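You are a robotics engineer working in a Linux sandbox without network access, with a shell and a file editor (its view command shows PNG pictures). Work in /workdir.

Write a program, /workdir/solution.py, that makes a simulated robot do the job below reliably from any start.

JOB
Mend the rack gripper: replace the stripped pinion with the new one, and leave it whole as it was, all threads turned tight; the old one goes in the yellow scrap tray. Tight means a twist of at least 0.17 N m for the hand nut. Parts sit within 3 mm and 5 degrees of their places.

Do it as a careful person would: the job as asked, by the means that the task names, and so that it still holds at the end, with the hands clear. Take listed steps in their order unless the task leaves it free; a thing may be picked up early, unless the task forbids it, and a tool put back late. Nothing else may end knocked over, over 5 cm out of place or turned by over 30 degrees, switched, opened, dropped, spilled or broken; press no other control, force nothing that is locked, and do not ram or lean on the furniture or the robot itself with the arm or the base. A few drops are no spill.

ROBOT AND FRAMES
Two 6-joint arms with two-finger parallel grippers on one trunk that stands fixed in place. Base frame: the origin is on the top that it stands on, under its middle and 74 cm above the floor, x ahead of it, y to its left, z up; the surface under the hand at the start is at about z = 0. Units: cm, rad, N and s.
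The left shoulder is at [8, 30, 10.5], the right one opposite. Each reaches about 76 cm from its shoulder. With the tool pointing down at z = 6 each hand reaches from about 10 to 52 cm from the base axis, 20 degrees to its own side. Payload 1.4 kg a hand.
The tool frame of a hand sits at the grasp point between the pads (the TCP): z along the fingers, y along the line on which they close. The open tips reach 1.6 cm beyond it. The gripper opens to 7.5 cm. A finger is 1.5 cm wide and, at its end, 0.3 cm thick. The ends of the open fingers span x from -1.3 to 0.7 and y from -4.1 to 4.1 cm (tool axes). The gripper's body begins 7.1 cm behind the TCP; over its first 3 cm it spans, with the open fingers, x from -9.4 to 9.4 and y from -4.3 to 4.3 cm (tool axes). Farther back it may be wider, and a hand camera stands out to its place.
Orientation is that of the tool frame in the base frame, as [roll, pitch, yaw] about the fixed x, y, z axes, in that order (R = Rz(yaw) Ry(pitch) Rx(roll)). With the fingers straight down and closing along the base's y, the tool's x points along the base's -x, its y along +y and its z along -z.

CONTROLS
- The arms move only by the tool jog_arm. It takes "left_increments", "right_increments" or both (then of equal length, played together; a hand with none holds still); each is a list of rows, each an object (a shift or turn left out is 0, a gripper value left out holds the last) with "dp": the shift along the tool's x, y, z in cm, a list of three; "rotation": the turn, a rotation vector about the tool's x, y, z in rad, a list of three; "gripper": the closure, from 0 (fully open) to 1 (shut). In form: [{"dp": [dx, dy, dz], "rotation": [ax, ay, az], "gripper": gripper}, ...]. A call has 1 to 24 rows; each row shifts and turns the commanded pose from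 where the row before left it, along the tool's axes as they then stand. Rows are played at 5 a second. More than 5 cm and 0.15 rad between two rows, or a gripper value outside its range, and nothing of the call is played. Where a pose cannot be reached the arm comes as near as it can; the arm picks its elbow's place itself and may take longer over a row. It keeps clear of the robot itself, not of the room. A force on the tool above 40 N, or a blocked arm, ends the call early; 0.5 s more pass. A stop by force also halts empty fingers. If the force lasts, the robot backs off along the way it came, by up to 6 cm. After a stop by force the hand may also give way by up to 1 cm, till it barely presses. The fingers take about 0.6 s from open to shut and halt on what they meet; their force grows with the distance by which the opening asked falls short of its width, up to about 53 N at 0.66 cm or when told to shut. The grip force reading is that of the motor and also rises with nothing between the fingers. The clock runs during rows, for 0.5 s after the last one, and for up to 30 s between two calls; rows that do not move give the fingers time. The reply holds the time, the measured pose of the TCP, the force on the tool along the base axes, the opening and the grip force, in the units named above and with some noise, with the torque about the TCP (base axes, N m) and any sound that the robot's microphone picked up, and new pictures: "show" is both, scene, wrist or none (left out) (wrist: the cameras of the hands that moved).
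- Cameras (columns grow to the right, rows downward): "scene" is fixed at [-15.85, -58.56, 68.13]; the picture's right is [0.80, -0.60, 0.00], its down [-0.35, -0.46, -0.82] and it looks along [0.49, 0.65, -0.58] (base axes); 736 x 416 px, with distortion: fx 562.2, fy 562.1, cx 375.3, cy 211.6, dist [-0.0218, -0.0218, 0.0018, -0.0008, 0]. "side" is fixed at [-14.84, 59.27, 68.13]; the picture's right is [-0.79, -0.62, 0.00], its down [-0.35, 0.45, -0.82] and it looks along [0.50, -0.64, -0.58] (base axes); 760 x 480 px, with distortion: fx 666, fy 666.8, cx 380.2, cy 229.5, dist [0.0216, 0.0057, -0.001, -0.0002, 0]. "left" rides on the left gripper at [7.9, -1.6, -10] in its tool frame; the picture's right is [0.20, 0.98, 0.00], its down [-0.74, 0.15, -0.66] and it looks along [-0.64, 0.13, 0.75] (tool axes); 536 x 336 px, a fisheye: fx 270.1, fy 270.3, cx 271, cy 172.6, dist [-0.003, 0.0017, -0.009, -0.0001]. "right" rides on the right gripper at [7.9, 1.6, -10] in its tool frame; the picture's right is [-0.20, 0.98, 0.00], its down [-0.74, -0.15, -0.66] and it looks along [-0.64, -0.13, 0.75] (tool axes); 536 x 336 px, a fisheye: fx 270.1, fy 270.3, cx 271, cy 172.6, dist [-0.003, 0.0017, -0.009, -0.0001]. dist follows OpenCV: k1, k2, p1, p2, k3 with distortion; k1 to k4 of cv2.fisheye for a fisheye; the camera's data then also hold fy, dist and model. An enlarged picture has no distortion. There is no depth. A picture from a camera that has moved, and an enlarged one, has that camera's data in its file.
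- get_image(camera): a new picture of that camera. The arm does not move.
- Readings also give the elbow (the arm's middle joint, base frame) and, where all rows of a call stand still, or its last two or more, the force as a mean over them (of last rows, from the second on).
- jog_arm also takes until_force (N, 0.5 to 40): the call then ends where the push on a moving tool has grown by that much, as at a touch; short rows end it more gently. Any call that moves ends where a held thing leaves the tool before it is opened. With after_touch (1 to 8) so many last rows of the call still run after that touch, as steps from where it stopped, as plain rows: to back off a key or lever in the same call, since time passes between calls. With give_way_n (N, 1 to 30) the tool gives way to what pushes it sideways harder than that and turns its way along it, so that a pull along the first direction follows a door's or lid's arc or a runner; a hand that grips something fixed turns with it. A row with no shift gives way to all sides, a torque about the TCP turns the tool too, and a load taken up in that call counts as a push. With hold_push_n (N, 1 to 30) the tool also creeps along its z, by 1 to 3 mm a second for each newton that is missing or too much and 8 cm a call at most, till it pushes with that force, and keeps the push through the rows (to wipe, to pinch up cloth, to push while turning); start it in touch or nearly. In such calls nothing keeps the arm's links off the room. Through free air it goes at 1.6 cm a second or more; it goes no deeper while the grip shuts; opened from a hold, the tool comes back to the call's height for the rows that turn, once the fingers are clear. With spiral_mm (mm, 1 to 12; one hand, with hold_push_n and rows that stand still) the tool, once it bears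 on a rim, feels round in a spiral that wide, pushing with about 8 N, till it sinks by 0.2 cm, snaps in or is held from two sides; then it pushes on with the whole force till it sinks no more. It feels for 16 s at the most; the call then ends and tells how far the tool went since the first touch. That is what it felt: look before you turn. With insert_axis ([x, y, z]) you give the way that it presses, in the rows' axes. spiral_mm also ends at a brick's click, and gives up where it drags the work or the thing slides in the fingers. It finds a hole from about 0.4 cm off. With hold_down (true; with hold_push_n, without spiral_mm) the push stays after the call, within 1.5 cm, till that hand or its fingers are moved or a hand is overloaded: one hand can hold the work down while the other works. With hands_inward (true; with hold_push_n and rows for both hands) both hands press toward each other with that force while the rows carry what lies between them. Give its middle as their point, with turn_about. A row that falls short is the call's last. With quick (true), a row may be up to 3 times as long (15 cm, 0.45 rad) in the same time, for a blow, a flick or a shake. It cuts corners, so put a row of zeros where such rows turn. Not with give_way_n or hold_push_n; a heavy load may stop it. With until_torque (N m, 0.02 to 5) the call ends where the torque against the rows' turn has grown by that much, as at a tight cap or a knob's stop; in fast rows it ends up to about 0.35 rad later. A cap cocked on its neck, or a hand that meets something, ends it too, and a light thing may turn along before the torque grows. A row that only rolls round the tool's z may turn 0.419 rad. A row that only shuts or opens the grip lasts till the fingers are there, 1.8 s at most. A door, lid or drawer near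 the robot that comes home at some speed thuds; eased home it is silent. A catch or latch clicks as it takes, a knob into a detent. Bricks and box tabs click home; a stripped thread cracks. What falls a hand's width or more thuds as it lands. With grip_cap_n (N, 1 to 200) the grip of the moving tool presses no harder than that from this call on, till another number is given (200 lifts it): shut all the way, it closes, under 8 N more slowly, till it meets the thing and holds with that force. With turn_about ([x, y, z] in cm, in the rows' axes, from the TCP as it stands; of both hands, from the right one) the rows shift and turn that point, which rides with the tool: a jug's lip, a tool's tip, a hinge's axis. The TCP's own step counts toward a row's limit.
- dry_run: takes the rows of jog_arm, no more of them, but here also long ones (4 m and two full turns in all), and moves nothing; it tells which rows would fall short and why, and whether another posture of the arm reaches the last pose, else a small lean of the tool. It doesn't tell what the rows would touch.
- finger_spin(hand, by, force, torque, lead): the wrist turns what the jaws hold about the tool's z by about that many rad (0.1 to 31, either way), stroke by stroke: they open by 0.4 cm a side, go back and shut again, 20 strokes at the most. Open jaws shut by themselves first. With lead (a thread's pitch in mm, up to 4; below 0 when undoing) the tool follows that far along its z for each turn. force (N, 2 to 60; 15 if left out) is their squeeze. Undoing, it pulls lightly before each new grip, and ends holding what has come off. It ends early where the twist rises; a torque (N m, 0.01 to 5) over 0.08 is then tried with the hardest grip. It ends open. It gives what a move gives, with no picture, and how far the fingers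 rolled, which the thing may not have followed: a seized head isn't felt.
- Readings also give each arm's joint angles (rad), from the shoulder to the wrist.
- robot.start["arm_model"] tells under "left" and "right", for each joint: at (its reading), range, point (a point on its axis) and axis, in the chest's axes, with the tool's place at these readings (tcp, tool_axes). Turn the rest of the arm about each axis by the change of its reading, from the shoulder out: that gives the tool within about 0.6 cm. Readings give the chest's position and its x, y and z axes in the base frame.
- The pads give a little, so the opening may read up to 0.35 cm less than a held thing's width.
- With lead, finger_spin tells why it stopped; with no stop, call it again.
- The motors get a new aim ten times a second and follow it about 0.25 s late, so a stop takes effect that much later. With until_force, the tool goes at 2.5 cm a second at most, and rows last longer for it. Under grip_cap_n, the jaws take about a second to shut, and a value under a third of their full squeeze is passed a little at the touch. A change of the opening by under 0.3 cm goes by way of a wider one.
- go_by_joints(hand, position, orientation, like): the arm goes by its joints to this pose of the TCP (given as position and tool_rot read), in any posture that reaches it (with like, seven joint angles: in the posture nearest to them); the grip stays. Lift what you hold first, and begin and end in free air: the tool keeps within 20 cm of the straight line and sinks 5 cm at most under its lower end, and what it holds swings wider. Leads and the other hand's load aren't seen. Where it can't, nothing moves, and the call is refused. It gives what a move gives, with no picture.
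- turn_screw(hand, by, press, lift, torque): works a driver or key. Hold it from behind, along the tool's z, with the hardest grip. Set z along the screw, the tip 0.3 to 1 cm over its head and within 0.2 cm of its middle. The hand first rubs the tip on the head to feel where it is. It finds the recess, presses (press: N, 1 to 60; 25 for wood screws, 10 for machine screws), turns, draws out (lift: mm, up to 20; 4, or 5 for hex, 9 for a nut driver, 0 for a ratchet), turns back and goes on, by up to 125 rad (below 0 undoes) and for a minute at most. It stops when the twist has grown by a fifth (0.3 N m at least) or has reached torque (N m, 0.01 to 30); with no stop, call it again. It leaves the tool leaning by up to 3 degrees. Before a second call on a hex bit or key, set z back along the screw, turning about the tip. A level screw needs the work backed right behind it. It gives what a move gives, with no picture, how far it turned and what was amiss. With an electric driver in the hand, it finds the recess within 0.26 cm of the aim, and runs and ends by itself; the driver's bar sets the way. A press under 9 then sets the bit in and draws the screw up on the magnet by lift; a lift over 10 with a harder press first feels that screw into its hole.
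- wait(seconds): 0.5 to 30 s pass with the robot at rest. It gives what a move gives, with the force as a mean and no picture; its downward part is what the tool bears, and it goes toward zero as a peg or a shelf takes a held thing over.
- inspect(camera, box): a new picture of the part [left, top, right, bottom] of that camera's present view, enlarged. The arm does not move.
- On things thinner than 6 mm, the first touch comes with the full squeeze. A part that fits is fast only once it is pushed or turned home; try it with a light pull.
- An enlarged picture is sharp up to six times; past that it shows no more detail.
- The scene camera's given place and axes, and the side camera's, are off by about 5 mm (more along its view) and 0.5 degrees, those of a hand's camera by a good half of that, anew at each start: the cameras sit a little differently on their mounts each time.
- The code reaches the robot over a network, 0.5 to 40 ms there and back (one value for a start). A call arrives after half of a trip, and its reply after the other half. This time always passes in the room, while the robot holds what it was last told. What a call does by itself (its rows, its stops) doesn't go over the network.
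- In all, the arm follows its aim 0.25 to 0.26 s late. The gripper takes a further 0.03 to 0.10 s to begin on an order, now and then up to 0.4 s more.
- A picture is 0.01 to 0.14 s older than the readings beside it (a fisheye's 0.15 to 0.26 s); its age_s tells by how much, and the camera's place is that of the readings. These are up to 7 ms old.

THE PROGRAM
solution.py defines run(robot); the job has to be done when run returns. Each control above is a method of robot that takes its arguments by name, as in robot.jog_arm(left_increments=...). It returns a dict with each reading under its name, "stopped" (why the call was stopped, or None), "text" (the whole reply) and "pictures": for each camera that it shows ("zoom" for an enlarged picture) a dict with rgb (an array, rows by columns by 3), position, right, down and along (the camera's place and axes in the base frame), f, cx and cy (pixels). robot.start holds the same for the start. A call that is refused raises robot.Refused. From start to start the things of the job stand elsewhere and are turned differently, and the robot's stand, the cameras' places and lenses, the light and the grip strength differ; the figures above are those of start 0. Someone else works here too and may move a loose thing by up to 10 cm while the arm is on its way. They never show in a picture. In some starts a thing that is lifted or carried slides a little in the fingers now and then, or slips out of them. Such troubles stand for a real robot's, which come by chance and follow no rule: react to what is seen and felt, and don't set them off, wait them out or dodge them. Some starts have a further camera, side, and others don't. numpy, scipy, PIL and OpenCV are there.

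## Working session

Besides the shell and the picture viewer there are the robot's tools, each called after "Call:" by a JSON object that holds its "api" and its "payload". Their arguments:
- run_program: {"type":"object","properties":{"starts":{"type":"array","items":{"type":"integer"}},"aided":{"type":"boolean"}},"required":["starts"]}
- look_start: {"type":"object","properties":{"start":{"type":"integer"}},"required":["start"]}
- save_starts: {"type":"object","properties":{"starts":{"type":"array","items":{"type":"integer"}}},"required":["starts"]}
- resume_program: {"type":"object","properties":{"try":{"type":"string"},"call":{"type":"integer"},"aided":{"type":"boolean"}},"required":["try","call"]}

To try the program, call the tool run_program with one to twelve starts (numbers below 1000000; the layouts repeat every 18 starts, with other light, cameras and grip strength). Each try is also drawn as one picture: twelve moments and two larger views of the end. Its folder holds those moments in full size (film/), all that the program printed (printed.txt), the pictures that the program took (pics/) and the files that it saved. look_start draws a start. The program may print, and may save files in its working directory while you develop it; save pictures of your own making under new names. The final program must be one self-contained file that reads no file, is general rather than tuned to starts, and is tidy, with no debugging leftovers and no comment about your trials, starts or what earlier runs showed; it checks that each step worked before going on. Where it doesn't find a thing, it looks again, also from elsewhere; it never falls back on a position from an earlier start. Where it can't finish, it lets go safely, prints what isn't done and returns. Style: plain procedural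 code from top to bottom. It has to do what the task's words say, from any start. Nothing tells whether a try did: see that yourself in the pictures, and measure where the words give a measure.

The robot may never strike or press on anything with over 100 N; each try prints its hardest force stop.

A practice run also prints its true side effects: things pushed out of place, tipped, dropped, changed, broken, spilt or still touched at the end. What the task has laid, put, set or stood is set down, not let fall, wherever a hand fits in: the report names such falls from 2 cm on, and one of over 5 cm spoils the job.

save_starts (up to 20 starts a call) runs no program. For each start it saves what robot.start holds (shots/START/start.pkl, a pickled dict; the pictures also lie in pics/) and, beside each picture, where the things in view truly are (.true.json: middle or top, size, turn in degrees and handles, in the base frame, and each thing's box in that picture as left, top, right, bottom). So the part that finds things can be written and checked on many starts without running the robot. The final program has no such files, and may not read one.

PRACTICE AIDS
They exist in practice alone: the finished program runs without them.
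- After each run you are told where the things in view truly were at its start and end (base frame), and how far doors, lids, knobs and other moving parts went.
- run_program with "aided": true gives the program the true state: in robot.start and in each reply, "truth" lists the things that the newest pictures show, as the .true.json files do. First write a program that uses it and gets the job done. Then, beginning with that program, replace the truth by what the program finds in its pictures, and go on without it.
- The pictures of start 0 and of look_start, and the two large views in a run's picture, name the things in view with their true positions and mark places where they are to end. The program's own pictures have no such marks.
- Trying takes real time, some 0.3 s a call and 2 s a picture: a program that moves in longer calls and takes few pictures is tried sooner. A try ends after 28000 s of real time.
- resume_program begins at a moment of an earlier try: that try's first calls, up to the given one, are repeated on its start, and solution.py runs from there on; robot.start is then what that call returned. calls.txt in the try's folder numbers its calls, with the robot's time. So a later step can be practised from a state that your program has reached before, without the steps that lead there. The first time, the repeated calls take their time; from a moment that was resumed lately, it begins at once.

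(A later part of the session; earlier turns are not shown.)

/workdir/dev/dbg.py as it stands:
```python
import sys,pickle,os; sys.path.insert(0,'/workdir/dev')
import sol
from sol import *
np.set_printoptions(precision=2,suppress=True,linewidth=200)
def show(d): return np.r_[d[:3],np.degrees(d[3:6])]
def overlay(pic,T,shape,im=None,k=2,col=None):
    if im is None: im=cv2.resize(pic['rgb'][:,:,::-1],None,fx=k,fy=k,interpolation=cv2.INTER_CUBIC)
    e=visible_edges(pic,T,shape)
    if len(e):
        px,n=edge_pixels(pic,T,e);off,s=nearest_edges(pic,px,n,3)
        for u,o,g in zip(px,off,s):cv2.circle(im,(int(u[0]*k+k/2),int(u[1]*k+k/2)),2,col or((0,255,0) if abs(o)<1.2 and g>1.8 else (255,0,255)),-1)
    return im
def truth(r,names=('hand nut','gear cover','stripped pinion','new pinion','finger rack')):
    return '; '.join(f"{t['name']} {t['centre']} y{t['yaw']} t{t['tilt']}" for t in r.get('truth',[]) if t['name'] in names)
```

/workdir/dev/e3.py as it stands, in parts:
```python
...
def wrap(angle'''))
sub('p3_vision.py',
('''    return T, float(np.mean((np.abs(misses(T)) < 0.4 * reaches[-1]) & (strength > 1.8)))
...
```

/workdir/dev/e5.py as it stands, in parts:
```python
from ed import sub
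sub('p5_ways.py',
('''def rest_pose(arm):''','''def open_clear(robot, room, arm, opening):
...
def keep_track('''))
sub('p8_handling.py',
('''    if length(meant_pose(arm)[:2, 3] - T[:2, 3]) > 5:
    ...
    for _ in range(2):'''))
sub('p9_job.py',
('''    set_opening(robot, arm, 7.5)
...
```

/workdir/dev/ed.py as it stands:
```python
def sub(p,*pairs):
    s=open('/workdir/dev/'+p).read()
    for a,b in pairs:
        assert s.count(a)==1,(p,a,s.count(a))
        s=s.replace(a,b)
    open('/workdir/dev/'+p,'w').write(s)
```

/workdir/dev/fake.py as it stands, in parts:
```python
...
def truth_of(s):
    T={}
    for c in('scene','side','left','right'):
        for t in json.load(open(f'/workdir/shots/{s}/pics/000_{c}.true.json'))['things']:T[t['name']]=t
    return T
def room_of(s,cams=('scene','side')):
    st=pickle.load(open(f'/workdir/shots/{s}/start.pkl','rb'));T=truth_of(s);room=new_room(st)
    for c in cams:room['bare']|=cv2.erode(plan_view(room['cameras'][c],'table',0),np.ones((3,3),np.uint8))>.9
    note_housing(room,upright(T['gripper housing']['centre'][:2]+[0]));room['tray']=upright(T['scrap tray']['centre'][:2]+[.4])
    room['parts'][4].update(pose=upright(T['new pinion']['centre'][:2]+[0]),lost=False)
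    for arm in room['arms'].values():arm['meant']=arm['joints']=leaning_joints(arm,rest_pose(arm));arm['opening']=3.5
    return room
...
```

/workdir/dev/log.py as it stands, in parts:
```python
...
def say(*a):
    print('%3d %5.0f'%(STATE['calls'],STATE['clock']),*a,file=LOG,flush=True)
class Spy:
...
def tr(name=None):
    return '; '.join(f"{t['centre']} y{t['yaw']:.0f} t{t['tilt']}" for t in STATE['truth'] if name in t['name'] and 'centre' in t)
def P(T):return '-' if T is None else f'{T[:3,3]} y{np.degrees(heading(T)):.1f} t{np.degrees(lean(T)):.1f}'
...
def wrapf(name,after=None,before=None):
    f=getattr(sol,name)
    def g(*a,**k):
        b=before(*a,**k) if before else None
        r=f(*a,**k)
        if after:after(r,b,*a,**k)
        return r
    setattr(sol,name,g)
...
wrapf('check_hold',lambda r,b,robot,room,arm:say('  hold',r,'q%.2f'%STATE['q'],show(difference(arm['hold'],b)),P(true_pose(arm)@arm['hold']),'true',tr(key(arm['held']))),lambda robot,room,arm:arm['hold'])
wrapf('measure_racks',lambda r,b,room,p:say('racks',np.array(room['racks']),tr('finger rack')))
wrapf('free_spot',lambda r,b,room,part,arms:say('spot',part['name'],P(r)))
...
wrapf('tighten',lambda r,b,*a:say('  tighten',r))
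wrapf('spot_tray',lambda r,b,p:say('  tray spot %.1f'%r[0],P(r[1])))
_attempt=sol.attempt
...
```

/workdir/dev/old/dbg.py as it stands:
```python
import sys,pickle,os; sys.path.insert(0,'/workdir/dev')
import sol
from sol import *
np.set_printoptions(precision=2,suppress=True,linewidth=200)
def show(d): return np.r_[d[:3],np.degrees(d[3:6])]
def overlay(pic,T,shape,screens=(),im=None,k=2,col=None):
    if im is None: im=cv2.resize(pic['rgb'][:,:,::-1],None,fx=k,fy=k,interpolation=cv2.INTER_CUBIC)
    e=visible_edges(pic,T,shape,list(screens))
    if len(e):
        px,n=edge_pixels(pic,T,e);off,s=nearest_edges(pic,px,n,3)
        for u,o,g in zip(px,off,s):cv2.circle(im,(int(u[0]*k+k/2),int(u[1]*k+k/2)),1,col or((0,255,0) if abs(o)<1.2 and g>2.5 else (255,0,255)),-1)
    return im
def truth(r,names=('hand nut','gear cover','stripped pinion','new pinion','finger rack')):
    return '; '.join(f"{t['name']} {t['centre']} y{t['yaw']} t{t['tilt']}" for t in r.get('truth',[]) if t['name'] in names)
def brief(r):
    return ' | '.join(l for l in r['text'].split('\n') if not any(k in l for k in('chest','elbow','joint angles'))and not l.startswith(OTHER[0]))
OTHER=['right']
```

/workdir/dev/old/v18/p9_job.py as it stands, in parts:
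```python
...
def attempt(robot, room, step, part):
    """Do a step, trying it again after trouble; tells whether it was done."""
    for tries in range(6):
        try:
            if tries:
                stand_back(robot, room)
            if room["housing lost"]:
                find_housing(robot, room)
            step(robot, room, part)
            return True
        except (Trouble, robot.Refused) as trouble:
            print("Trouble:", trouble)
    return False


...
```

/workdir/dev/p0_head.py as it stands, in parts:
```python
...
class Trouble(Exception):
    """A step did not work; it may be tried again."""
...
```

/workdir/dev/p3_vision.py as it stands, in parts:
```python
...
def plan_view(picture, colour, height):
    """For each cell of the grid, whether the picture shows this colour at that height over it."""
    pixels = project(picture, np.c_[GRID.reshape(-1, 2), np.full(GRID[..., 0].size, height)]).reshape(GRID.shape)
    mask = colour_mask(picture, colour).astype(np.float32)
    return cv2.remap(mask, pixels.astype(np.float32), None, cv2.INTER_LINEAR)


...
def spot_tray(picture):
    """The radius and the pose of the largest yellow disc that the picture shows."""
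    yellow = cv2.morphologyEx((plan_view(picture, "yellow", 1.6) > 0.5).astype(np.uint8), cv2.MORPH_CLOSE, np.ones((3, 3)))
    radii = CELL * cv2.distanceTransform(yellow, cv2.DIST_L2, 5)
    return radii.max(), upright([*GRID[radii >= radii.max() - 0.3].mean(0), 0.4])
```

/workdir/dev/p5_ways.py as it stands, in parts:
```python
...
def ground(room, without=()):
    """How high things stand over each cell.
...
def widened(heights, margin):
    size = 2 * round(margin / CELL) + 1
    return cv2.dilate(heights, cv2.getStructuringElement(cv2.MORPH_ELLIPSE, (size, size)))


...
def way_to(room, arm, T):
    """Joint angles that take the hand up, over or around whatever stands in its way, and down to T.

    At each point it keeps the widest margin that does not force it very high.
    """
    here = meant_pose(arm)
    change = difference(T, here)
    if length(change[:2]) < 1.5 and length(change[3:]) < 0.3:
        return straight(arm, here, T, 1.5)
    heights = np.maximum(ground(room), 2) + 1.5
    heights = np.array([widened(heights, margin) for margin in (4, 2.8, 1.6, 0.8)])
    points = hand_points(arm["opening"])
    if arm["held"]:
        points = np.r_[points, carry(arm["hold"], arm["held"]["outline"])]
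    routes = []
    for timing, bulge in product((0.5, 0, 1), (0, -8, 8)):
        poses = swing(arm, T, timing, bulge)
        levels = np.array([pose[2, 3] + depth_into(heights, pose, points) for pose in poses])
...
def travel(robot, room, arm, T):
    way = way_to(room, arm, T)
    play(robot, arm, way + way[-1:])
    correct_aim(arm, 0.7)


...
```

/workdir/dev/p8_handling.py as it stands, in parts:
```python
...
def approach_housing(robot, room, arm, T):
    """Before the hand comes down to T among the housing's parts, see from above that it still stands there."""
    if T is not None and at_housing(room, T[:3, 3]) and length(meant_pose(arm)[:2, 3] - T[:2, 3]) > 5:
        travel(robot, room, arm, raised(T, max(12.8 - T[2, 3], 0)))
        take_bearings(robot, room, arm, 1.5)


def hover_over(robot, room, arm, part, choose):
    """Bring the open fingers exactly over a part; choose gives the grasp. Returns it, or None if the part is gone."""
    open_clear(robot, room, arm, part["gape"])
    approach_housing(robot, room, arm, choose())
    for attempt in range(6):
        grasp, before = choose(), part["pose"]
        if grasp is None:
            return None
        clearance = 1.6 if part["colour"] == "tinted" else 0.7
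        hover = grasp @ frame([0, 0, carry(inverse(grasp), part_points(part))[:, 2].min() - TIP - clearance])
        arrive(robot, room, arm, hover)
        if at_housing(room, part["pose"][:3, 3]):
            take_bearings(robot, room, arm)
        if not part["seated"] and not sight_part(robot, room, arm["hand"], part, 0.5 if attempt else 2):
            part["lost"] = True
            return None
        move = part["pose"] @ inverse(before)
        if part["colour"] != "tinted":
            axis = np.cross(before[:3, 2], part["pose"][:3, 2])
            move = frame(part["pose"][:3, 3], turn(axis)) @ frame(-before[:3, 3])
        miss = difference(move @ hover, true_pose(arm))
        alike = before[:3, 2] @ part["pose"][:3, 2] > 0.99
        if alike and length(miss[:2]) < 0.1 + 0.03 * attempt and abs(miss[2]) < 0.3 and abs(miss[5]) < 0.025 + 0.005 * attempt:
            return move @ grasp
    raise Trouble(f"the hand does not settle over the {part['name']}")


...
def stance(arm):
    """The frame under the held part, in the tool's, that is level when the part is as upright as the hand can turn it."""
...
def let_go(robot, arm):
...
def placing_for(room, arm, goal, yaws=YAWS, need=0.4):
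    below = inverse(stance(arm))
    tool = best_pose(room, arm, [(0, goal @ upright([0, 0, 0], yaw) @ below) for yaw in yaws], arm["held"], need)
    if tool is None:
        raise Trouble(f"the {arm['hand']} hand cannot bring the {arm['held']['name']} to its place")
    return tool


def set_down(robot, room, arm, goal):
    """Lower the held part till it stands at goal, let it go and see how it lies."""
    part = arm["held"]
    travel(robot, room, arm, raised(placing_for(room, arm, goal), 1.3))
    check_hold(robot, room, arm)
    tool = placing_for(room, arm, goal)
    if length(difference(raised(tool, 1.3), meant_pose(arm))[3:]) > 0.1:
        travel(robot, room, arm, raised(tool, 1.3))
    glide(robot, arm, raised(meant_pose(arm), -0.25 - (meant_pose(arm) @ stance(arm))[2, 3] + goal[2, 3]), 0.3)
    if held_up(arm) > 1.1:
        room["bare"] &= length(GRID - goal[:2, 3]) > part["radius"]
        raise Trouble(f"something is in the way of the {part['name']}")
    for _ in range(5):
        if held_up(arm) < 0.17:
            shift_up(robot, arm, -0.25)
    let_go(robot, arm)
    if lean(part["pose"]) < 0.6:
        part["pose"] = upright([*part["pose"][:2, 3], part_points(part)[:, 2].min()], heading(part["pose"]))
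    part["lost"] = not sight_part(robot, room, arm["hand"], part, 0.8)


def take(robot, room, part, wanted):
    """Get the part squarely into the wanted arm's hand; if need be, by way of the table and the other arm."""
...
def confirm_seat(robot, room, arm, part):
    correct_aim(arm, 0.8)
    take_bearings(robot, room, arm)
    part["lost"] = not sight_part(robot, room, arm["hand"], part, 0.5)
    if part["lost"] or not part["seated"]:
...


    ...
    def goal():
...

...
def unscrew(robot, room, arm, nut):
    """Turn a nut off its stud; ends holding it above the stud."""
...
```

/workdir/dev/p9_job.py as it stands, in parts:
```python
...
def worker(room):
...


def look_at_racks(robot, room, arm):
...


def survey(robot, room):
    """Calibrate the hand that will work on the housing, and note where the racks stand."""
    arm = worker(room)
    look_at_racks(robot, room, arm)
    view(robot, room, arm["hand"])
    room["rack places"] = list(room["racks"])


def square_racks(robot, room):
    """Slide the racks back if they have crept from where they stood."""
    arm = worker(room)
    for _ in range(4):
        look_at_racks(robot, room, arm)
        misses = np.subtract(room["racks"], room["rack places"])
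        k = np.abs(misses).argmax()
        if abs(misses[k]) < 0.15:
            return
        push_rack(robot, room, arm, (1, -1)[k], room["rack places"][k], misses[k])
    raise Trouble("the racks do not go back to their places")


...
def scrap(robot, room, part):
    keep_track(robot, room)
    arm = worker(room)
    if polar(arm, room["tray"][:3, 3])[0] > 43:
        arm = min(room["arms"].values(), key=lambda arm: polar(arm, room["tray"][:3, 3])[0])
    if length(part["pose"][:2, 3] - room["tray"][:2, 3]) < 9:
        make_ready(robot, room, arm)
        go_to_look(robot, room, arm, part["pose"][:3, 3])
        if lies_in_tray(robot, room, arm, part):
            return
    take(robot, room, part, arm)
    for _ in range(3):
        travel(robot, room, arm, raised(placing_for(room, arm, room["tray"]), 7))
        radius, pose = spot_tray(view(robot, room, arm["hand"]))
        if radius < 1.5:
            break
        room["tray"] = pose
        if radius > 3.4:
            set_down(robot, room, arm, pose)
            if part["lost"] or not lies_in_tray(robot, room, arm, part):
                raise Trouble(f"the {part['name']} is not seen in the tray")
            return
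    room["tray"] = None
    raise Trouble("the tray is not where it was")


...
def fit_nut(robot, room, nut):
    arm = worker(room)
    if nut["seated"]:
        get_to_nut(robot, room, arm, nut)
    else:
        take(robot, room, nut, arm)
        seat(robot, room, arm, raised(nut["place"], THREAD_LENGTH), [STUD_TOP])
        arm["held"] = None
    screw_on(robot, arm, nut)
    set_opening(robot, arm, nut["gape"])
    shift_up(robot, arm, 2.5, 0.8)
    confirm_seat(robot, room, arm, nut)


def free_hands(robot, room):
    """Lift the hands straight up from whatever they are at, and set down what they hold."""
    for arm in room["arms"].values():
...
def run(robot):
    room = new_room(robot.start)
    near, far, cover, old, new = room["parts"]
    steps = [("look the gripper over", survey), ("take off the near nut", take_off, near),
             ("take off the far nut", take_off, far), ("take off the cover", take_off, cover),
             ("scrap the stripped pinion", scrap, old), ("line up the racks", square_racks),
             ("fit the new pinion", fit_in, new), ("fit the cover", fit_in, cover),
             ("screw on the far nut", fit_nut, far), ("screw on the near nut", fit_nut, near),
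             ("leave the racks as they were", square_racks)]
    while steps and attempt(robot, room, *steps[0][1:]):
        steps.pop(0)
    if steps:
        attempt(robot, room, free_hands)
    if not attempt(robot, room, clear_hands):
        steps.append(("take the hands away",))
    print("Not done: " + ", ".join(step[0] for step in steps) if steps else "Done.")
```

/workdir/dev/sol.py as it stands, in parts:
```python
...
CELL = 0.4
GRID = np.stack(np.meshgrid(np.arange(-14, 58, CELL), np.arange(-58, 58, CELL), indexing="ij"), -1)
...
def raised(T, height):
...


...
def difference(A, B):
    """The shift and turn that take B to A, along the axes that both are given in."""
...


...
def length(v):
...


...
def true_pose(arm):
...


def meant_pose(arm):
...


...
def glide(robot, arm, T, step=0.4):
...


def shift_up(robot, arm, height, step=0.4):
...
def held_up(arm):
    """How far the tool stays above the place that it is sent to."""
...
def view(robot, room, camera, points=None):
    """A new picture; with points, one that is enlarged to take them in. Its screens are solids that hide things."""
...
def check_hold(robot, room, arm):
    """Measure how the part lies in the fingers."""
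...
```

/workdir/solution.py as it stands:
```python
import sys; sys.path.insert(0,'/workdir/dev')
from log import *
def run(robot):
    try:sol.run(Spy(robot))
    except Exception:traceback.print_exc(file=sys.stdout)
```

```bash
cd /workdir/dev; python3 - <<'E'
from ed import sub
sub('p5_ways.py',('np.maximum(ground(room), 2) + 1.5','np.maximum(ground(room) + 1.5, 5)'))
sub('p3_vision.py',
('''    """The radius and the pose of the largest yellow disc that the picture shows."""
    yellow = cv2.morphologyEx((plan_view(picture, "yellow", 1.6) > 0.5).astype(np.uint8), cv2.MORPH_CLOSE, np.ones((3, 3)))
    radii = CELL * cv2.distanceTransform(yellow, cv2.DIST_L2, 5)
''','''    """The radius and the pose of the largest disc within the outline of the picture's largest yellow patch."""
    yellow = (plan_view(picture, "yellow", 1.6) > 0.5).astype(np.uint8)
    yellow = cv2.morphologyEx(yellow, cv2.MORPH_OPEN, np.ones((3, 3)))
    patches = cv2.findContours(widened(yellow, CELL), cv2.RETR_EXTERNAL, cv2.CHAIN_APPROX_NONE)[0]
    if patches:
        cv2.fillConvexPoly(yellow, cv2.convexHull(max(patches, key=cv2.contourArea)), 1)
    radii = CELL * (cv2.distanceTransform(yellow, cv2.DIST_L2, 5) - 1)
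'''))
sub('p8_handling.py',
('''    approach_housing(robot, room, arm, choose())
    for attempt in range(6):
        grasp, before = choose(), part["pose"]
        if grasp is None:
            return None
        clearance = 1.6 if part["colour"] == "tinted" else 0.7
''','''    approach_housing(robot, room, arm, choose())
    grasp = choose()
    for attempt in range(7):
        if grasp is None:
            return None
        before, rough = part["pose"], attempt == 0 and not part["seated"]
        clearance = max(1.6 if part["colour"] == "tinted" else 0.7, 2.2 * rough)
'''),
('''part, 0.5 if attempt else 2):''','''part, 2.5 if rough else 0.5):'''),
('''        if alike and length(miss[:2]) < 0.1 + 0.03 * attempt and abs(miss[2]) < 0.3 and abs(miss[5]) < 0.025 + 0.005 * attempt:
            return move @ grasp
''','''        settled = length(miss[:2]) < 0.1 + 0.03 * attempt and abs(miss[2]) < 0.3 + 0.04 * attempt
        if alike and settled and abs(miss[5]) < 0.025 + 0.005 * attempt and not rough:
            return move @ grasp
        grasp = move @ grasp if attempt and alike and length(miss[:3]) < 1 else choose()
'''),
('''    travel(robot, room, arm, raised(placing_for(room, arm, goal), 1.3))
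    check_hold(robot, room, arm)
    tool = placing_for(room, arm, goal)
    if length(difference(raised(tool, 1.3), meant_pose(arm))[3:]) > 0.1:
        travel(robot, room, arm, raised(tool, 1.3))
    glide(robot, arm, raised(meant_pose(arm), -0.25 - (meant_pose(arm) @ stance(arm))[2, 3] + goal[2, 3]), 0.3)
    if held_up(arm) > 1.1:
        room["bare"] &= length(GRID - goal[:2, 3]) > part["radius"]
        raise Trouble(f"something is in the way of the {part['name']}")
    for _ in range(5):
        if held_up(arm) < 0.17:
            shift_up(robot, arm, -0.25)
    let_go(robot, arm)
''','''    travel(robot, room, arm, raised(placing_for(room, arm, goal), 2.6))
    check_hold(robot, room, arm)
    tool = raised(placing_for(room, arm, goal), 2.6)
    if length(difference(tool, meant_pose(arm))[3:]) > 0.1:
        travel(robot, room, arm, tool)
    shift_up(robot, arm, -0.6, 0.3)
    if not touch_down(robot, arm, 6) or (true_pose(arm) @ stance(arm))[2, 3] > goal[2, 3] + 1.9:
        room["bare"] &= length(GRID - goal[:2, 3]) > part["radius"]
        raise Trouble(f"the {part['name']} does not come to stand where it should")
    let_go(robot, arm)
'''),
('''def set_down(robot''','''def touch_down(robot, arm, depth):
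    """Go down in steps till the hand no longer follows; tells whether that happened within this depth."""
    for _ in range(int(depth / 0.5)):
        before = held_up(arm)
        shift_up(robot, arm, -0.5, 0.3)
        if held_up(arm) > max(before + 0.23, 0.35):
            return True
    return False


def set_down(robot'''))
sub('p9_job.py',
('''    for _ in range(4):
        look_at_racks(robot, room, arm)
        misses = np.subtract(room["racks"], room["rack places"])
        k = np.abs(misses).argmax()
        if abs(misses[k]) < 0.15:
            return
''','''    for tries in range(6):
        look_at_racks(robot, room, arm)
        misses = np.subtract(room["racks"], room["rack places"])
        k = np.abs(misses).argmax()
        if max(abs(misses[k]), abs(misses[0] - misses[1])) < 0.16 + 0.015 * tries:
            return
'''),
('''    for _ in range(3):
        travel(robot, room, arm, raised(placing_for(room, arm, room["tray"]), 7))
        radius, pose = spot_tray(view(robot, room, arm["hand"]))
        if radius < 1.5:
            break
        room["tray"] = pose
        if radius > 3.4:
''','''    for least in (4.4, 4, 3.4):
        travel(robot, room, arm, raised(placing_for(room, arm, room["tray"]), 7))
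        radius, pose = spot_tray(view(robot, room, arm["hand"]))
        if radius < 1.5:
            break
        room["tray"] = pose
        if radius > least:
'''),
('''    arm = worker(room)
    take(robot, room, part, arm)
    if part["colour"] == "tinted":
''','''    arm = worker(room)
    if part["colour"] == "white":
        square_racks(robot, room)
    take(robot, room, part, arm)
    if part["colour"] == "tinted":
'''),
('''    confirm_seat(robot, room, arm, nut)
''','''    confirm_seat(robot, room, arm, nut)
    if nut["pose"][2, 3] > nut["place"][2, 3] + 0.35:
        unscrew(robot, room, arm, nut)
        raise Trouble(f"the {nut['name']} got tight before it reached the cover")
'''),
('''             ("scrap the stripped pinion", scrap, old), ("line up the racks", square_racks),
             ("fit the new pinion", fit_in, new), ("fit the cover", fit_in, cover),
             ("screw on the far nut", fit_nut, far), ("screw on the near nut", fit_nut, near),
             ("leave the racks as they were", square_racks)]''','''             ("scrap the stripped pinion", scrap, old), ("fit the new pinion", fit_in, new),
             ("fit the cover", fit_in, cover), ("screw on the far nut", fit_nut, far),
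             ("screw on the near nut", fit_nut, near), ("leave the racks as they were", square_racks)]'''))
sub('log.py',
("wrapf('measure_racks',lambda r,b,room,p:say('racks',np.array(room['racks']),tr('finger rack')))",
"""wrapf('fit_shape',lambda r,b,*a,**k:STATE.setdefault('qs',[]).append(round(r[1],2)))
wrapf('measure_racks',lambda r,b,room,p:say('racks',np.array(room['racks']),STATE['qs'][-2:],tr('finger rack')))"""),
("wrapf('spot_tray',lambda r,b,p:say('  tray spot %.1f'%r[0],P(r[1])))","wrapf('spot_tray',lambda r,b,p:(say('  tray spot %.1f'%r[0],P(r[1])),pickle.dump(p,open('t%03d.pkl'%STATE['calls'],'wb'))))"))
E
bash build.sh; python3 - <<'E'
from fake import *
for s in range(18):
    room=room_of(s);T=truth_of(s)['scrap tray']['centre']
    print(s,[('%.1f'%r,(p[:2,3]-T[:2]).round(1)) for r,p in (spot_tray(room['cameras'][c]) for c in room['cameras'])])
E
```

```text
0 [('5.7', array([-0.1, -0.7])), ('5.3', array([0.4, 0.1])), ('-0.4', array([-18.4,  21.7])), ('5.0', array([ 0.5, -0.1]))]
1 [('5.6', array([ 1. , -2.3])), ('1.6', array([ 3.9, -3. ])), ('-0.4', array([-8.4, 26.7])), ('2.0', array([-1.6, -4.2]))]
2 [('6.0', array([ 0.5, -0.8])), ('-0.4', array([ 5.1, 17. ])), ('-0.4', array([ 5.1, 17. ])), ('3.8', array([ 2.4, -4.3]))]
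3 [('5.3', array([ 0.3, -1.8])), ('-0.4', array([ 3.4, 20.1])), ('-0.4', array([ 3.4, 20.1])), ('5.8', array([-0.2, -0.5]))]
4 [('4.8', array([0.4, 2.1])), ('-0.4', array([ 0.2, 20.9])), ('-0.4', array([ 0.2, 20.9])), ('6.1', array([-0.6, -0.7]))]
5 [('6.3', array([-0. , -1.7])), ('-0.4', array([-1.8, 34.8])), ('-0.4', array([-1.8, 34.8])), ('-0.4', array([-1.8, 34.8]))]
6 [('5.1', array([ 0.3, -0.5])), ('-0.4', array([5. , 7.6])), ('-0.4', array([5. , 7.6])), ('4.8', array([0.6, 1.3]))]
7 [('4.8', array([ 0.6, -1.3])), ('2.2', array([4.1, 1.3])), ('-0.4', array([-9.5, 25.5])), ('5.2', array([ 0. , -1.1]))]
8 [('5.4', array([-0.2, -0.7])), ('-0.4', array([-5.9, 24.6])), ('-0.4', array([-5.9, 24.6])), ('4.8', array([ 0.1, -1.8]))]
9 [('4.1', array([0.6, 3.8])), ('-0.4', array([ 4.3, 39.4])), ('-0.4', array([ 4.3, 39.4])), ('5.0', array([ 0.2, -1.4]))]
10 [('3.8', array([-0.7,  2.6])), ('-0.4', array([ 0.2, 21.2])), ('-0.4', array([ 0.2, 21.2])), ('6.0', array([0.4, 0.2]))]
11 [('1.6', array([-1.6,  5.9])), ('2.8', array([ 4.7, -0.5])), ('-0.4', array([-10.3,  16.9])), ('3.8', array([-1.2,  3.6]))]
12 [('5.1', array([0.9, 1.4])), ('-0.4', array([-4.4, 14.2])), ('-0.4', array([-4.4, 14.2])), ('5.1', array([0.7, 0.8]))]
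13 [('3.1', array([-2.5,  2. ])), ('-0.4', array([ 2.9, 17.1])), ('-0.4', array([ 2.9, 17.1])), ('6.1', array([ 0. , -0.5]))]
14 [('4.0', array([-0.2,  1.9])), ('-0.4', array([-2.2, 15.6])), ('-0.4', array([-2.2, 15.6])), ('5.4', array([ 1.1, -0.6]))]
15 [('6.0', array([0.6, 0.7])), ('-0.4', array([ 6.1, 12.4])), ('-0.4', array([ 6.1, 12.4])), ('6.0', array([0.2, 0.3]))]
16 [('5.6', array([-0.5,  0.5])), ('5.2', array([ 1. , -0.2])), ('-0.4', array([-16.6,  30.6])), ('4.2', array([ 1.9, -1.7]))]
17 [('5.1', array([0. , 0.9])), ('-0.4', array([ 0.9, 11.8])), ('-0.4', array([ 0.9, 11.8])), ('5.9', array([ 0.1, -0.2]))]
```

```bash
cd /workdir; cat > dev/drive_mix.py <<'E'
import sys; sys.path.insert(0,'/workdir/dev')
from log import *
def run(robot):
    spy=Spy(robot)
    if int(robot.start['pictures']['scene']['rgb'].sum())%2 and 'side' in robot.start['pictures']:
        spy.start=dict(robot.start,pictures={k:v for k,v in robot.start['pictures'].items() if k!='side'});print('no side camera')
    try:sol.run(spy)
    except Exception:traceback.print_exc(file=sys.stdout)
E
cp dev/drive_mix.py solution.py
```

```text
(no output)
```

Call:
{"api": "run_program", "payload": {"starts": [18,21,34,35,29,28,19,20,43,31,24,26], "aided": true}}

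```text
start 18: the program ran to its end; ended at 556 s after 322 calls; force stops 0; side effects: none; picture: runs/020_start18/film.png
truly, at the start (base frame, cm): finger rack middle [29.7, 6.8, 7.0], turned -90.0 degrees; finger rack middle [28.3, 3.2, 7.0], turned 90.0 degrees; new pinion middle [31.1, 22.9, 1.2], turned -179.0 degrees; gear cover middle [29.0, 5.0, 5.6], turned -90.0 degrees; hand nut middle [25.7, 5.0, 6.6], turned -90.0 degrees; hand nut middle [32.3, 5.0, 6.6], turned -90.0 degrees; stripped pinion middle [29.0, 5.0, 5.3], turned -90.0 degrees; yellow scrap tray top [40.2, -21.9, 0.4], turned -51.0 degrees; scrap tray middle [40.2, -21.9, 1.5], turned -51.0 degrees; leaflet middle [49.6, 12.3, 13.3], turned -92.0 degrees; gripper housing middle [29.0, 5.0, 3.6], turned -90.0 degrees; parts bin middle [62.0, -47.0, 6.3], turned -94.0 degrees; steel parts dish middle [63.0, 55.0, 2.1], turned -90.0 degrees
truly, at the end (base frame, cm): finger rack middle [29.7, 6.9, 7.0], turned -90.0 degrees; finger rack middle [28.3, 3.2, 7.0], turned 90.0 degrees; new pinion middle [29.0, 5.0, 5.3], turned -139.0 degrees; gear cover middle [29.0, 4.9, 5.6], turned 91.0 degrees; hand nut middle [19.9, 3.8, 0.7], turned -74.0 degrees; hand nut middle [32.3, 5.0, 6.6], turned -152.0 degrees; stripped pinion middle [40.3, -22.0, 1.6], turned -90.0 degrees; yellow scrap tray top [40.2, -21.9, 0.4], turned -51.0 degrees; gripper housing middle [29.0, 5.0, 3.6], turned -90.0 degrees; leaflet middle [49.6, 12.3, 13.3], turned -92.0 degrees; scrap tray middle [40.2, -21.9, 1.5], turned -51.0 degrees; parts bin middle [62.0, -47.0, 6.3], turned -94.0 degrees
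Trouble: the cover slipped out of the fingers
Trouble: row 2 steps farther than a row can; nothing moved
Trouble: row 1 steps farther than a row can; nothing moved
Trouble: row 1 steps farther than a row can; nothing moved
Trouble: row 1 steps farther than a row can; nothing moved
Trouble: row 1 steps farther than a row can; nothing moved
Trouble: row 1 steps farther than a row can; nothing moved
Trouble: row 1 steps farther than a row can; nothing moved
Trouble: row 1 steps farther than a row can; nothing moved
Trouble: row 1 steps farther than a row can; nothing moved
Trouble: row 1 steps farther than a row can; nothing moved
Trouble: row 1 steps farther than a row can; nothing moved
Not done: screw on the far nut, screw on the near nut, leave the racks as they were

start 21: the program ran to its end; ended at 598 s after 363 calls; force stops 0; side effects: none; picture: runs/020_start21/film.png
truly, at the start (base frame, cm): finger rack middle [24.7, 1.8, 7.0], turned -90.0 degrees; finger rack middle [23.3, -1.8, 7.0], turned 90.0 degrees; new pinion middle [0.7, 19.0, 1.2], turned 170.0 degrees; gear cover middle [24.0, 0.0, 5.6], turned -90.0 degrees; hand nut middle [20.7, 0.0, 6.6], turned -90.0 degrees; hand nut middle [27.3, 0.0, 6.6], turned -90.0 degrees; stripped pinion middle [24.0, 0.0, 5.3], turned -90.0 degrees; yellow scrap tray top [18.4, -20.3, 0.4], turned -79.0 degrees; scrap tray middle [18.4, -20.3, 1.5], turned -79.0 degrees; leaflet middle [46.1, -11.8, 13.3], turned -90.0 degrees; steel parts dish middle [58.0, 50.0, 2.1], turned -90.0 degrees; gripper housing middle [24.0, 0.0, 3.6], turned -90.0 degrees; parts bin middle [57.0, -52.0, 6.3], turned -94.0 degrees
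truly, at the end (base frame, cm): finger rack middle [24.7, 1.8, 7.0], turned -90.0 degrees; finger rack middle [23.3, -1.8, 7.0], turned 90.0 degrees; new pinion middle [0.7, 19.0, 1.2], turned 170.0 degrees; gear cover middle [24.0, 0.0, 5.6], turned -90.0 degrees; hand nut middle [14.8, -3.1, 0.7], turned -56.0 degrees; hand nut middle [14.8, 5.4, 0.7], turned -104.0 degrees; stripped pinion middle [24.0, 0.0, 5.3], turned -90.0 degrees; yellow scrap tray top [18.9, -21.8, 0.4], turned -66.0 degrees; scrap tray middle [18.9, -21.8, 1.5], turned -66.0 degrees; leaflet middle [46.1, -11.8, 13.3], turned -90.0 degrees; gripper housing middle [24.0, 0.0, 3.6], turned -90.0 degrees; steel parts dish middle [58.0, 50.0, 2.1], turned -90.0 degrees; parts bin middle [57.0, -52.0, 6.3], turned -94.0 degrees
no side camera
Trouble: the cover slipped out of the fingers
Trouble: the fingers met something on their way down to the stripped pinion
Trouble: neither hand can get at the stripped pinion
Trouble: neither hand can get at the stripped pinion
Trouble: neither hand can get at the stripped pinion
Trouble: neither hand can get at the stripped pinion
Trouble: the right hand has no clear way to [ 17.2 -24.9   5.3]
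Trouble: the right hand cannot reach [ 15.4 -23.5  11.2]
Trouble: the right hand cannot reach [ 15.4 -23.5  11.2]
Trouble: the right hand cannot reach [ 15.4 -23.5  11.2]
Trouble: the right hand cannot reach [ 15.4 -23.5  11.2]
Trouble: the right hand cannot reach [ 15.4 -23.5  11.2]
Trouble: the right hand cannot reach [ 15.4 -23.5  11.2]
Trouble: the right hand cannot reach [ 15.4 -23.5  11.2]
Trouble: the right hand cannot reach [ 15.4 -23.5  11.2]
Trouble: the right hand cannot reach [ 15.4 -23.5  11.2]
Trouble: the right hand cannot reach [ 15.4 -23.5  11.2]
Trouble: the right hand cannot reach [ 15.4 -23.5  11.2]
Trouble: the right hand cannot reach [ 15.4 -23.5  11.2]
Trouble: the right hand cannot reach [ 15.4 -23.5  11.2]
Trouble: the right hand cannot reach [ 15.4 -23.5  11.2]
Not done: scrap the stripped pinion, fit the new pinion, fit the cover, screw on the far nut, screw on the near nut, leave the racks as they were

start 34: the program ran to its end; ended at 714 s after 373 calls; force stops 0; side effects: none; picture: runs/020_start34/film.png
truly, at the start (base frame, cm): finger rack middle [29.7, -3.2, 7.0], turned -90.0 degrees; finger rack middle [28.3, -6.8, 7.0], turned 90.0 degrees; new pinion middle [36.8, 10.1, 1.2], turned -26.0 degrees; gear cover middle [29.0, -5.0, 5.6], turned -90.0 degrees; hand nut middle [25.7, -5.0, 6.6], turned -90.0 degrees; hand nut middle [32.3, -5.0, 6.6], turned -90.0 degrees; stripped pinion middle [29.0, -5.0, 5.3], turned -90.0 degrees; yellow scrap tray top [38.4, -30.8, 0.4], turned -77.0 degrees; scrap tray middle [38.4, -30.8, 1.5], turned -77.0 degrees; gripper housing middle [29.0, -5.0, 3.6], turned -90.0 degrees; steel parts dish middle [63.0, 45.0, 2.1], turned -90.0 degrees; leaflet middle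 [56.7, 1.5, 13.3], turned -74.0 degrees; parts bin middle [62.0, -57.0, 6.3], turned -94.0 degrees
truly, at the end (base frame, cm): finger rack middle [29.8, -3.2, 7.0], turned -90.0 degrees; finger rack middle [28.4, -6.8, 7.0], turned 90.0 degrees; new pinion middle [29.1, -5.0, 5.3], turned -38.0 degrees; gear cover middle [29.1, -5.1, 5.6], turned -90.0 degrees; hand nut middle [25.8, -5.0, 6.6], turned 81.0 degrees; hand nut middle [32.4, -5.0, 6.6], turned 80.0 degrees; stripped pinion middle [38.9, -31.2, 1.6], turned -92.0 degrees; yellow scrap tray top [38.4, -30.8, 0.4], turned -77.0 degrees; scrap tray middle [38.4, -30.8, 1.5], turned -77.0 degrees; gripper housing middle [29.1, -5.0, 3.6], turned -90.0 degrees; steel parts dish middle [63.0, 45.0, 2.1], turned -90.0 degrees; leaflet middle [56.7, 1.5, 13.3], turned -74.0 degrees
no side camera
Done.

start 35: the program ran to its end; ended at 674 s after 363 calls; force stops 0; side effects: none; picture: runs/020_start35/film.png
truly, at the start (base frame, cm): finger rack middle [24.7, 11.8, 7.0], turned -90.0 degrees; finger rack middle [23.3, 8.2, 7.0], turned 90.0 degrees; new pinion middle [8.9, 0.6, 1.2], turned -100.0 degrees; gear cover middle [24.0, 10.0, 5.6], turned -90.0 degrees; hand nut middle [20.7, 10.0, 6.6], turned -90.0 degrees; hand nut middle [27.3, 10.0, 6.6], turned -90.0 degrees; stripped pinion middle [24.0, 10.0, 5.3], turned -90.0 degrees; yellow scrap tray top [20.9, -12.0, 0.4], turned -125.0 degrees; parts bin middle [57.0, -42.0, 6.3], turned -94.0 degrees; gripper housing middle [24.0, 10.0, 3.6], turned -90.0 degrees; scrap tray middle [20.9, -12.0, 1.5], turned -125.0 degrees; leaflet middle [51.2, 1.6, 13.3], turned -75.0 degrees; steel parts dish middle [58.0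, 60.0, 2.1], turned -90.0 degrees
truly, at the end (base frame, cm): finger rack middle [24.7, 11.9, 7.0], turned -90.0 degrees; finger rack middle [23.3, 8.2, 7.0], turned 90.0 degrees; new pinion middle [24.0, 10.0, 5.3], turned -37.0 degrees; gear cover middle [24.1, 10.0, 5.6], turned -89.0 degrees; hand nut middle [20.7, 10.1, 6.6], turned 106.0 degrees; hand nut middle [27.3, 10.0, 6.6], turned 80.0 degrees; stripped pinion middle [21.5, -11.5, 1.6], turned -89.0 degrees; yellow scrap tray top [20.9, -12.0, 0.4], turned -125.0 degrees; gripper housing middle [24.0, 10.0, 3.6], turned -90.0 degrees; scrap tray middle [20.9, -12.0, 1.5], turned -125.0 degrees; parts bin middle [57.0, -42.0, 6.3], turned -94.0 degrees; leaflet middle [51.2, 1.6, 13.3], turned -75.0 degrees
Trouble: the hand does not settle over the new pinion
Done.

start 29: the program ran to its end; ended at 695 s after 382 calls; force stops 0; side effects: none; picture: runs/020_start29/film.png
truly, at the start (base frame, cm): finger rack middle [29.7, 11.8, 7.0], turned -90.0 degrees; finger rack middle [28.3, 8.2, 7.0], turned 90.0 degrees; new pinion middle [28.7, -4.9, 1.2], turned -47.0 degrees; gear cover middle [29.0, 10.0, 5.6], turned -90.0 degrees; hand nut middle [25.7, 10.0, 6.6], turned -90.0 degrees; hand nut middle [32.3, 10.0, 6.6], turned -90.0 degrees; stripped pinion middle [29.0, 10.0, 5.3], turned -90.0 degrees; yellow scrap tray top [32.1, -17.1, 0.4], turned -56.0 degrees; leaflet middle [51.1, 23.1, 13.3], turned -97.0 degrees; scrap tray middle [32.1, -17.1, 1.5], turned -56.0 degrees; gripper housing middle [29.0, 10.0, 3.6], turned -90.0 degrees; parts bin middle [62.0, -42.0, 6.3], turned -94.0 degrees; steel parts dish middle [63.0, 60.0, 2.1], turned -90.0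 degrees
truly, at the end (base frame, cm): finger rack middle [29.7, 11.8, 7.0], turned -90.0 degrees; finger rack middle [28.3, 8.3, 7.0], turned 90.0 degrees; new pinion middle [29.0, 10.0, 5.3], turned 12.0 degrees; gear cover middle [29.1, 10.0, 5.6], turned -89.0 degrees; hand nut middle [25.7, 10.0, 6.6], turned -111.0 degrees; hand nut middle [32.3, 10.0, 6.6], turned -131.0 degrees; stripped pinion middle [32.1, -16.7, 1.6], turned -142.0 degrees; yellow scrap tray top [32.2, -17.1, 0.4], turned -56.0 degrees; scrap tray middle [32.2, -17.1, 1.5], turned -56.0 degrees; gripper housing middle [29.0, 10.0, 3.6], turned -90.0 degrees; leaflet middle [51.1, 23.1, 13.3], turned -97.0 degrees; parts bin middle [62.0, -42.0, 6.3], turned -94.0 degrees
Done.

start 28: the program ran to its end; ended at 672 s after 356 calls; force stops 0; side effects: none; picture: runs/020_start28/film.png
truly, at the start (base frame, cm): finger rack middle [29.7, 6.8, 7.0], turned -90.0 degrees; finger rack middle [28.3, 3.2, 7.0], turned 90.0 degrees; new pinion middle [30.2, 21.1, 1.2], turned 64.0 degrees; gear cover middle [29.0, 5.0, 5.6], turned -90.0 degrees; hand nut middle [25.7, 5.0, 6.6], turned -90.0 degrees; hand nut middle [32.3, 5.0, 6.6], turned -90.0 degrees; stripped pinion middle [29.0, 5.0, 5.3], turned -90.0 degrees; yellow scrap tray top [21.6, -21.4, 0.4], turned -82.0 degrees; scrap tray middle [21.6, -21.4, 1.5], turned -82.0 degrees; leaflet middle [50.8, 6.1, 13.3], turned -97.0 degrees; gripper housing middle [29.0, 5.0, 3.6], turned -90.0 degrees; parts bin middle [62.0, -47.0, 6.3], turned -94.0 degrees; steel parts dish middle [63.0, 55.0, 2.1], turned -90.0 degrees
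truly, at the end (base frame, cm): finger rack middle [29.8, 6.9, 7.0], turned -90.0 degrees; finger rack middle [28.4, 3.3, 7.0], turned 90.0 degrees; new pinion middle [29.1, 5.1, 5.3], turned 115.0 degrees; gear cover middle [29.1, 5.1, 5.6], turned -89.0 degrees; hand nut middle [25.8, 5.1, 6.6], turned -118.0 degrees; hand nut middle [32.4, 5.0, 6.6], turned -107.0 degrees; stripped pinion middle [21.9, -20.6, 1.6], turned -91.0 degrees; yellow scrap tray top [21.6, -21.4, 0.4], turned -82.0 degrees; scrap tray middle [21.6, -21.4, 1.5], turned -82.0 degrees; gripper housing middle [29.1, 5.1, 3.6], turned -90.0 degrees; leaflet middle [50.8, 6.1, 13.3], turned -97.0 degrees; parts bin middle [62.0, -47.0, 6.3], turned -94.0 degrees
no side camera
Done.

start 19: the program ran to its end; ended at 610 s after 318 calls; force stops 0; side effects: none; picture: runs/020_start19/film.png
truly, at the start (base frame, cm): finger rack middle [24.7, -3.2, 7.0], turned -90.0 degrees; finger rack middle [23.3, -6.8, 7.0], turned 90.0 degrees; new pinion middle [35.0, -2.5, 1.2], turned -37.0 degrees; gear cover middle [24.0, -5.0, 5.6], turned -90.0 degrees; hand nut middle [20.7, -5.0, 6.6], turned -90.0 degrees; hand nut middle [27.3, -5.0, 6.6], turned -90.0 degrees; stripped pinion middle [24.0, -5.0, 5.3], turned -90.0 degrees; yellow scrap tray top [30.2, -26.9, 0.4], turned -94.0 degrees; scrap tray middle [30.2, -26.9, 1.5], turned -94.0 degrees; steel parts dish middle [58.0, 45.0, 2.1], turned -90.0 degrees; leaflet middle [53.7, -4.2, 13.3], turned -88.0 degrees; gripper housing middle [24.0, -5.0, 3.6], turned -90.0 degrees; parts bin middle [57.0, -57.0, 6.3], turned -94.0 degrees
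truly, at the end (base frame, cm): finger rack middle [24.8, -3.3, 7.0], turned -90.0 degrees; finger rack middle [23.4, -6.9, 7.0], turned 90.0 degrees; new pinion middle [24.2, -5.0, 5.3], turned -12.0 degrees; gear cover middle [24.2, -5.1, 5.6], turned -90.0 degrees; hand nut middle [20.8, -5.0, 6.6], turned -110.0 degrees; hand nut middle [27.4, -5.0, 6.6], turned 51.0 degrees; stripped pinion middle [30.5, -27.1, 1.6], turned -92.0 degrees; yellow scrap tray top [30.2, -26.9, 0.4], turned -94.0 degrees; scrap tray middle [30.2, -26.9, 1.5], turned -94.0 degrees; gripper housing middle [24.1, -5.0, 3.6], turned -90.0 degrees; steel parts dish middle [58.0, 45.0, 2.1], turned -90.0 degrees; leaflet middle [53.7, -4.2, 13.3], turned -88.0 degrees; parts bin middle [57.0, -57.0, 6.3], turned -94.0 degrees
no side camera
Done.

start 20: the program ran to its end; ended at 648 s after 360 calls; force stops 0; side effects: none; picture: runs/020_start20/film.png
truly, at the start (base frame, cm): finger rack middle [29.7, 6.8, 7.0], turned -90.0 degrees; finger rack middle [28.3, 3.2, 7.0], turned 90.0 degrees; new pinion middle [18.5, 20.0, 1.2], turned -143.0 degrees; gear cover middle [29.0, 5.0, 5.6], turned -90.0 degrees; hand nut middle [25.7, 5.0, 6.6], turned -90.0 degrees; hand nut middle [32.3, 5.0, 6.6], turned -90.0 degrees; stripped pinion middle [29.0, 5.0, 5.3], turned -90.0 degrees; yellow scrap tray top [16.7, -17.2, 0.4], turned -67.0 degrees; gripper housing middle [29.0, 5.0, 3.6], turned -90.0 degrees; scrap tray middle [16.7, -17.2, 1.5], turned -67.0 degrees; parts bin middle [62.0, -47.0, 6.3], turned -94.0 degrees; leaflet middle [51.1, -1.7, 13.3], turned -93.0 degrees; steel parts dish middle [63.0, 55.0, 2.1], turned -90.0 degrees
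truly, at the end (base frame, cm): finger rack middle [29.7, 6.9, 7.0], turned -90.0 degrees; finger rack middle [28.3, 3.2, 7.0], turned 90.0 degrees; new pinion middle [29.0, 5.0, 5.3], turned -139.0 degrees; gear cover middle [29.1, 5.0, 5.6], turned -88.0 degrees; hand nut middle [25.7, 5.0, 6.6], turned 26.0 degrees; hand nut middle [32.3, 5.0, 6.6], turned -108.0 degrees; stripped pinion middle [17.1, -17.6, 1.6], turned -89.0 degrees; yellow scrap tray top [16.7, -17.2, 0.4], turned -67.0 degrees; scrap tray middle [16.7, -17.2, 1.5], turned -67.0 degrees; gripper housing middle [29.0, 5.0, 3.6], turned -90.0 degrees; leaflet middle [51.1, -1.7, 13.3], turned -93.0 degrees; parts bin middle [62.0, -47.0, 6.3], turned -94.0 degrees
Done.

start 43: the program ran to its end; ended at 629 s after 320 calls; force stops 0; side effects: none; picture: runs/020_start43/film.png
truly, at the start (base frame, cm): finger rack middle [29.7, 6.8, 7.0], turned -90.0 degrees; finger rack middle [28.3, 3.2, 7.0], turned 90.0 degrees; new pinion middle [29.7, 20.4, 1.2], turned -108.0 degrees; gear cover middle [29.0, 5.0, 5.6], turned -90.0 degrees; hand nut middle [25.7, 5.0, 6.6], turned -90.0 degrees; hand nut middle [32.3, 5.0, 6.6], turned -90.0 degrees; stripped pinion middle [29.0, 5.0, 5.3], turned -90.0 degrees; yellow scrap tray top [31.3, -25.7, 0.4], turned -109.0 degrees; leaflet middle [48.1, 12.3, 13.3], turned -90.0 degrees; scrap tray middle [31.3, -25.7, 1.5], turned -109.0 degrees; gripper housing middle [29.0, 5.0, 3.6], turned -90.0 degrees; parts bin middle [62.0, -47.0, 6.3], turned -94.0 degrees; steel parts dish middle [63.0, 55.0, 2.1], turned -90.0 degrees
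truly, at the end (base frame, cm): finger rack middle [29.7, 6.9, 7.0], turned -90.0 degrees; finger rack middle [28.3, 3.3, 7.0], turned 90.0 degrees; new pinion middle [29.1, 5.1, 5.3], turned -88.0 degrees; gear cover middle [29.1, 5.0, 5.6], turned -89.0 degrees; hand nut middle [25.8, 5.0, 6.6], turned 54.0 degrees; hand nut middle [32.4, 5.0, 6.6], turned -146.0 degrees; stripped pinion middle [31.6, -26.1, 1.6], turned -89.0 degrees; yellow scrap tray top [31.3, -25.7, 0.4], turned -109.0 degrees; scrap tray middle [31.3, -25.7, 1.5], turned -109.0 degrees; gripper housing middle [29.1, 5.0, 3.6], turned -90.0 degrees; leaflet middle [48.1, 12.3, 13.3], turned -90.0 degrees; parts bin middle [62.0, -47.0, 6.3], turned -94.0 degrees
no side camera
Done.

start 31: the program ran to its end; ended at 714 s after 396 calls; force stops 0; side effects: none; picture: runs/020_start31/film.png
truly, at the start (base frame, cm): finger rack middle [29.7, 6.8, 7.0], turned -90.0 degrees; finger rack middle [28.3, 3.2, 7.0], turned 90.0 degrees; new pinion middle [29.1, 23.7, 1.2], turned -11.0 degrees; gear cover middle [29.0, 5.0, 5.6], turned -90.0 degrees; hand nut middle [25.7, 5.0, 6.6], turned -90.0 degrees; hand nut middle [32.3, 5.0, 6.6], turned -90.0 degrees; stripped pinion middle [29.0, 5.0, 5.3], turned -90.0 degrees; yellow scrap tray top [18.9, -17.3, 0.4], turned -75.0 degrees; scrap tray middle [18.9, -17.3, 1.5], turned -75.0 degrees; gripper housing middle [29.0, 5.0, 3.6], turned -90.0 degrees; parts bin middle [62.0, -47.0, 6.3], turned -94.0 degrees; leaflet middle [62.6, -2.1, 13.3], turned -88.0 degrees; steel parts dish middle [63.0, 55.0, 2.1], turned -90.0 degrees
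truly, at the end (base frame, cm): finger rack middle [29.7, 7.0, 7.0], turned -90.0 degrees; finger rack middle [28.3, 3.2, 7.0], turned 90.0 degrees; new pinion middle [29.0, 5.0, 5.3], turned 17.0 degrees; gear cover middle [29.1, 5.1, 5.6], turned -90.0 degrees; hand nut middle [25.7, 5.0, 6.6], turned -61.0 degrees; hand nut middle [32.3, 5.0, 6.6], turned -34.0 degrees; stripped pinion middle [19.6, -17.2, 1.6], turned -93.0 degrees; yellow scrap tray top [18.9, -17.3, 0.4], turned -75.0 degrees; scrap tray middle [18.9, -17.3, 1.5], turned -75.0 degrees; gripper housing middle [29.0, 5.0, 3.6], turned -90.0 degrees; parts bin middle [62.0, -47.0, 6.3], turned -94.0 degrees
no side camera
Done.

start 24: the program ran to its end; ended at 626 s after 320 calls; force stops 0; side effects: none; picture: runs/020_start24/film.png
truly, at the start (base frame, cm): finger rack middle [29.7, 16.8, 7.0], turned -90.0 degrees; finger rack middle [28.3, 13.2, 7.0], turned 90.0 degrees; new pinion middle [26.7, 33.3, 1.2], turned 23.0 degrees; gear cover middle [29.0, 15.0, 5.6], turned -90.0 degrees; hand nut middle [25.7, 15.0, 6.6], turned -90.0 degrees; hand nut middle [32.3, 15.0, 6.6], turned -90.0 degrees; stripped pinion middle [29.0, 15.0, 5.3], turned -90.0 degrees; yellow scrap tray top [16.8, -7.8, 0.4], turned -120.0 degrees; gripper housing middle [29.0, 15.0, 3.6], turned -90.0 degrees; parts bin middle [62.0, -37.0, 6.3], turned -94.0 degrees; leaflet middle [60.2, 6.6, 13.3], turned -87.0 degrees; scrap tray middle [16.8, -7.8, 1.5], turned -120.0 degrees; steel parts dish middle [63.0, 65.0, 2.1], turned -90.0 degrees
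truly, at the end (base frame, cm): finger rack middle [29.8, 16.8, 7.0], turned -90.0 degrees; finger rack middle [28.4, 13.3, 7.0], turned 90.0 degrees; new pinion middle [29.1, 15.0, 5.3], turned 38.0 degrees; gear cover middle [29.1, 15.1, 5.6], turned -90.0 degrees; hand nut middle [25.7, 15.0, 6.6], turned 71.0 degrees; hand nut middle [32.3, 15.0, 6.6], turned -154.0 degrees; stripped pinion middle [16.9, -7.9, 1.6], turned -90.0 degrees; yellow scrap tray top [16.8, -7.8, 0.4], turned -120.0 degrees; gripper housing middle [29.0, 15.0, 3.6], turned -90.0 degrees; scrap tray middle [16.8, -7.8, 1.5], turned -120.0 degrees; parts bin middle [62.0, -37.0, 6.3], turned -94.0 degrees; leaflet middle [60.2, 6.6, 13.3], turned -87.0 degrees
no side camera
Done.

start 26: the program ran to its end; ended at 615 s after 312 calls; force stops 0; side effects: none; picture: runs/020_start26/film.png
truly, at the start (base frame, cm): finger rack middle [29.7, 6.8, 7.0], turned -90.0 degrees; finger rack middle [28.3, 3.2, 7.0], turned 90.0 degrees; new pinion middle [29.6, 24.4, 1.2], turned -21.0 degrees; gear cover middle [29.0, 5.0, 5.6], turned -90.0 degrees; hand nut middle [25.7, 5.0, 6.6], turned -90.0 degrees; hand nut middle [32.3, 5.0, 6.6], turned -90.0 degrees; stripped pinion middle [29.0, 5.0, 5.3], turned -90.0 degrees; yellow scrap tray top [27.7, -24.8, 0.4], turned -82.0 degrees; scrap tray middle [27.7, -24.8, 1.5], turned -82.0 degrees; gripper housing middle [29.0, 5.0, 3.6], turned -90.0 degrees; leaflet middle [54.1, -3.9, 13.3], turned -85.0 degrees; parts bin middle [62.0, -47.0, 6.3], turned -94.0 degrees; steel parts dish middle [63.0, 55.0, 2.1], turned -90.0 degrees
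truly, at the end (base frame, cm): finger rack middle [29.7, 6.9, 7.0], turned -90.0 degrees; finger rack middle [28.3, 3.1, 7.0], turned 90.0 degrees; new pinion middle [29.0, 5.0, 5.3], turned 16.0 degrees; gear cover middle [29.1, 5.0, 5.6], turned -89.0 degrees; hand nut middle [25.7, 5.0, 6.6], turned -106.0 degrees; hand nut middle [32.3, 4.9, 6.6], turned -53.0 degrees; stripped pinion middle [28.9, -25.8, 1.6], turned -86.0 degrees; yellow scrap tray top [27.7, -24.8, 0.4], turned -82.0 degrees; scrap tray middle [27.7, -24.8, 1.5], turned -82.0 degrees; gripper housing middle [29.0, 4.9, 3.6], turned -90.0 degrees; leaflet middle [54.1, -3.9, 13.3], turned -85.0 degrees; parts bin middle [62.0, -47.0, 6.3], turned -94.0 degrees
Done.
```

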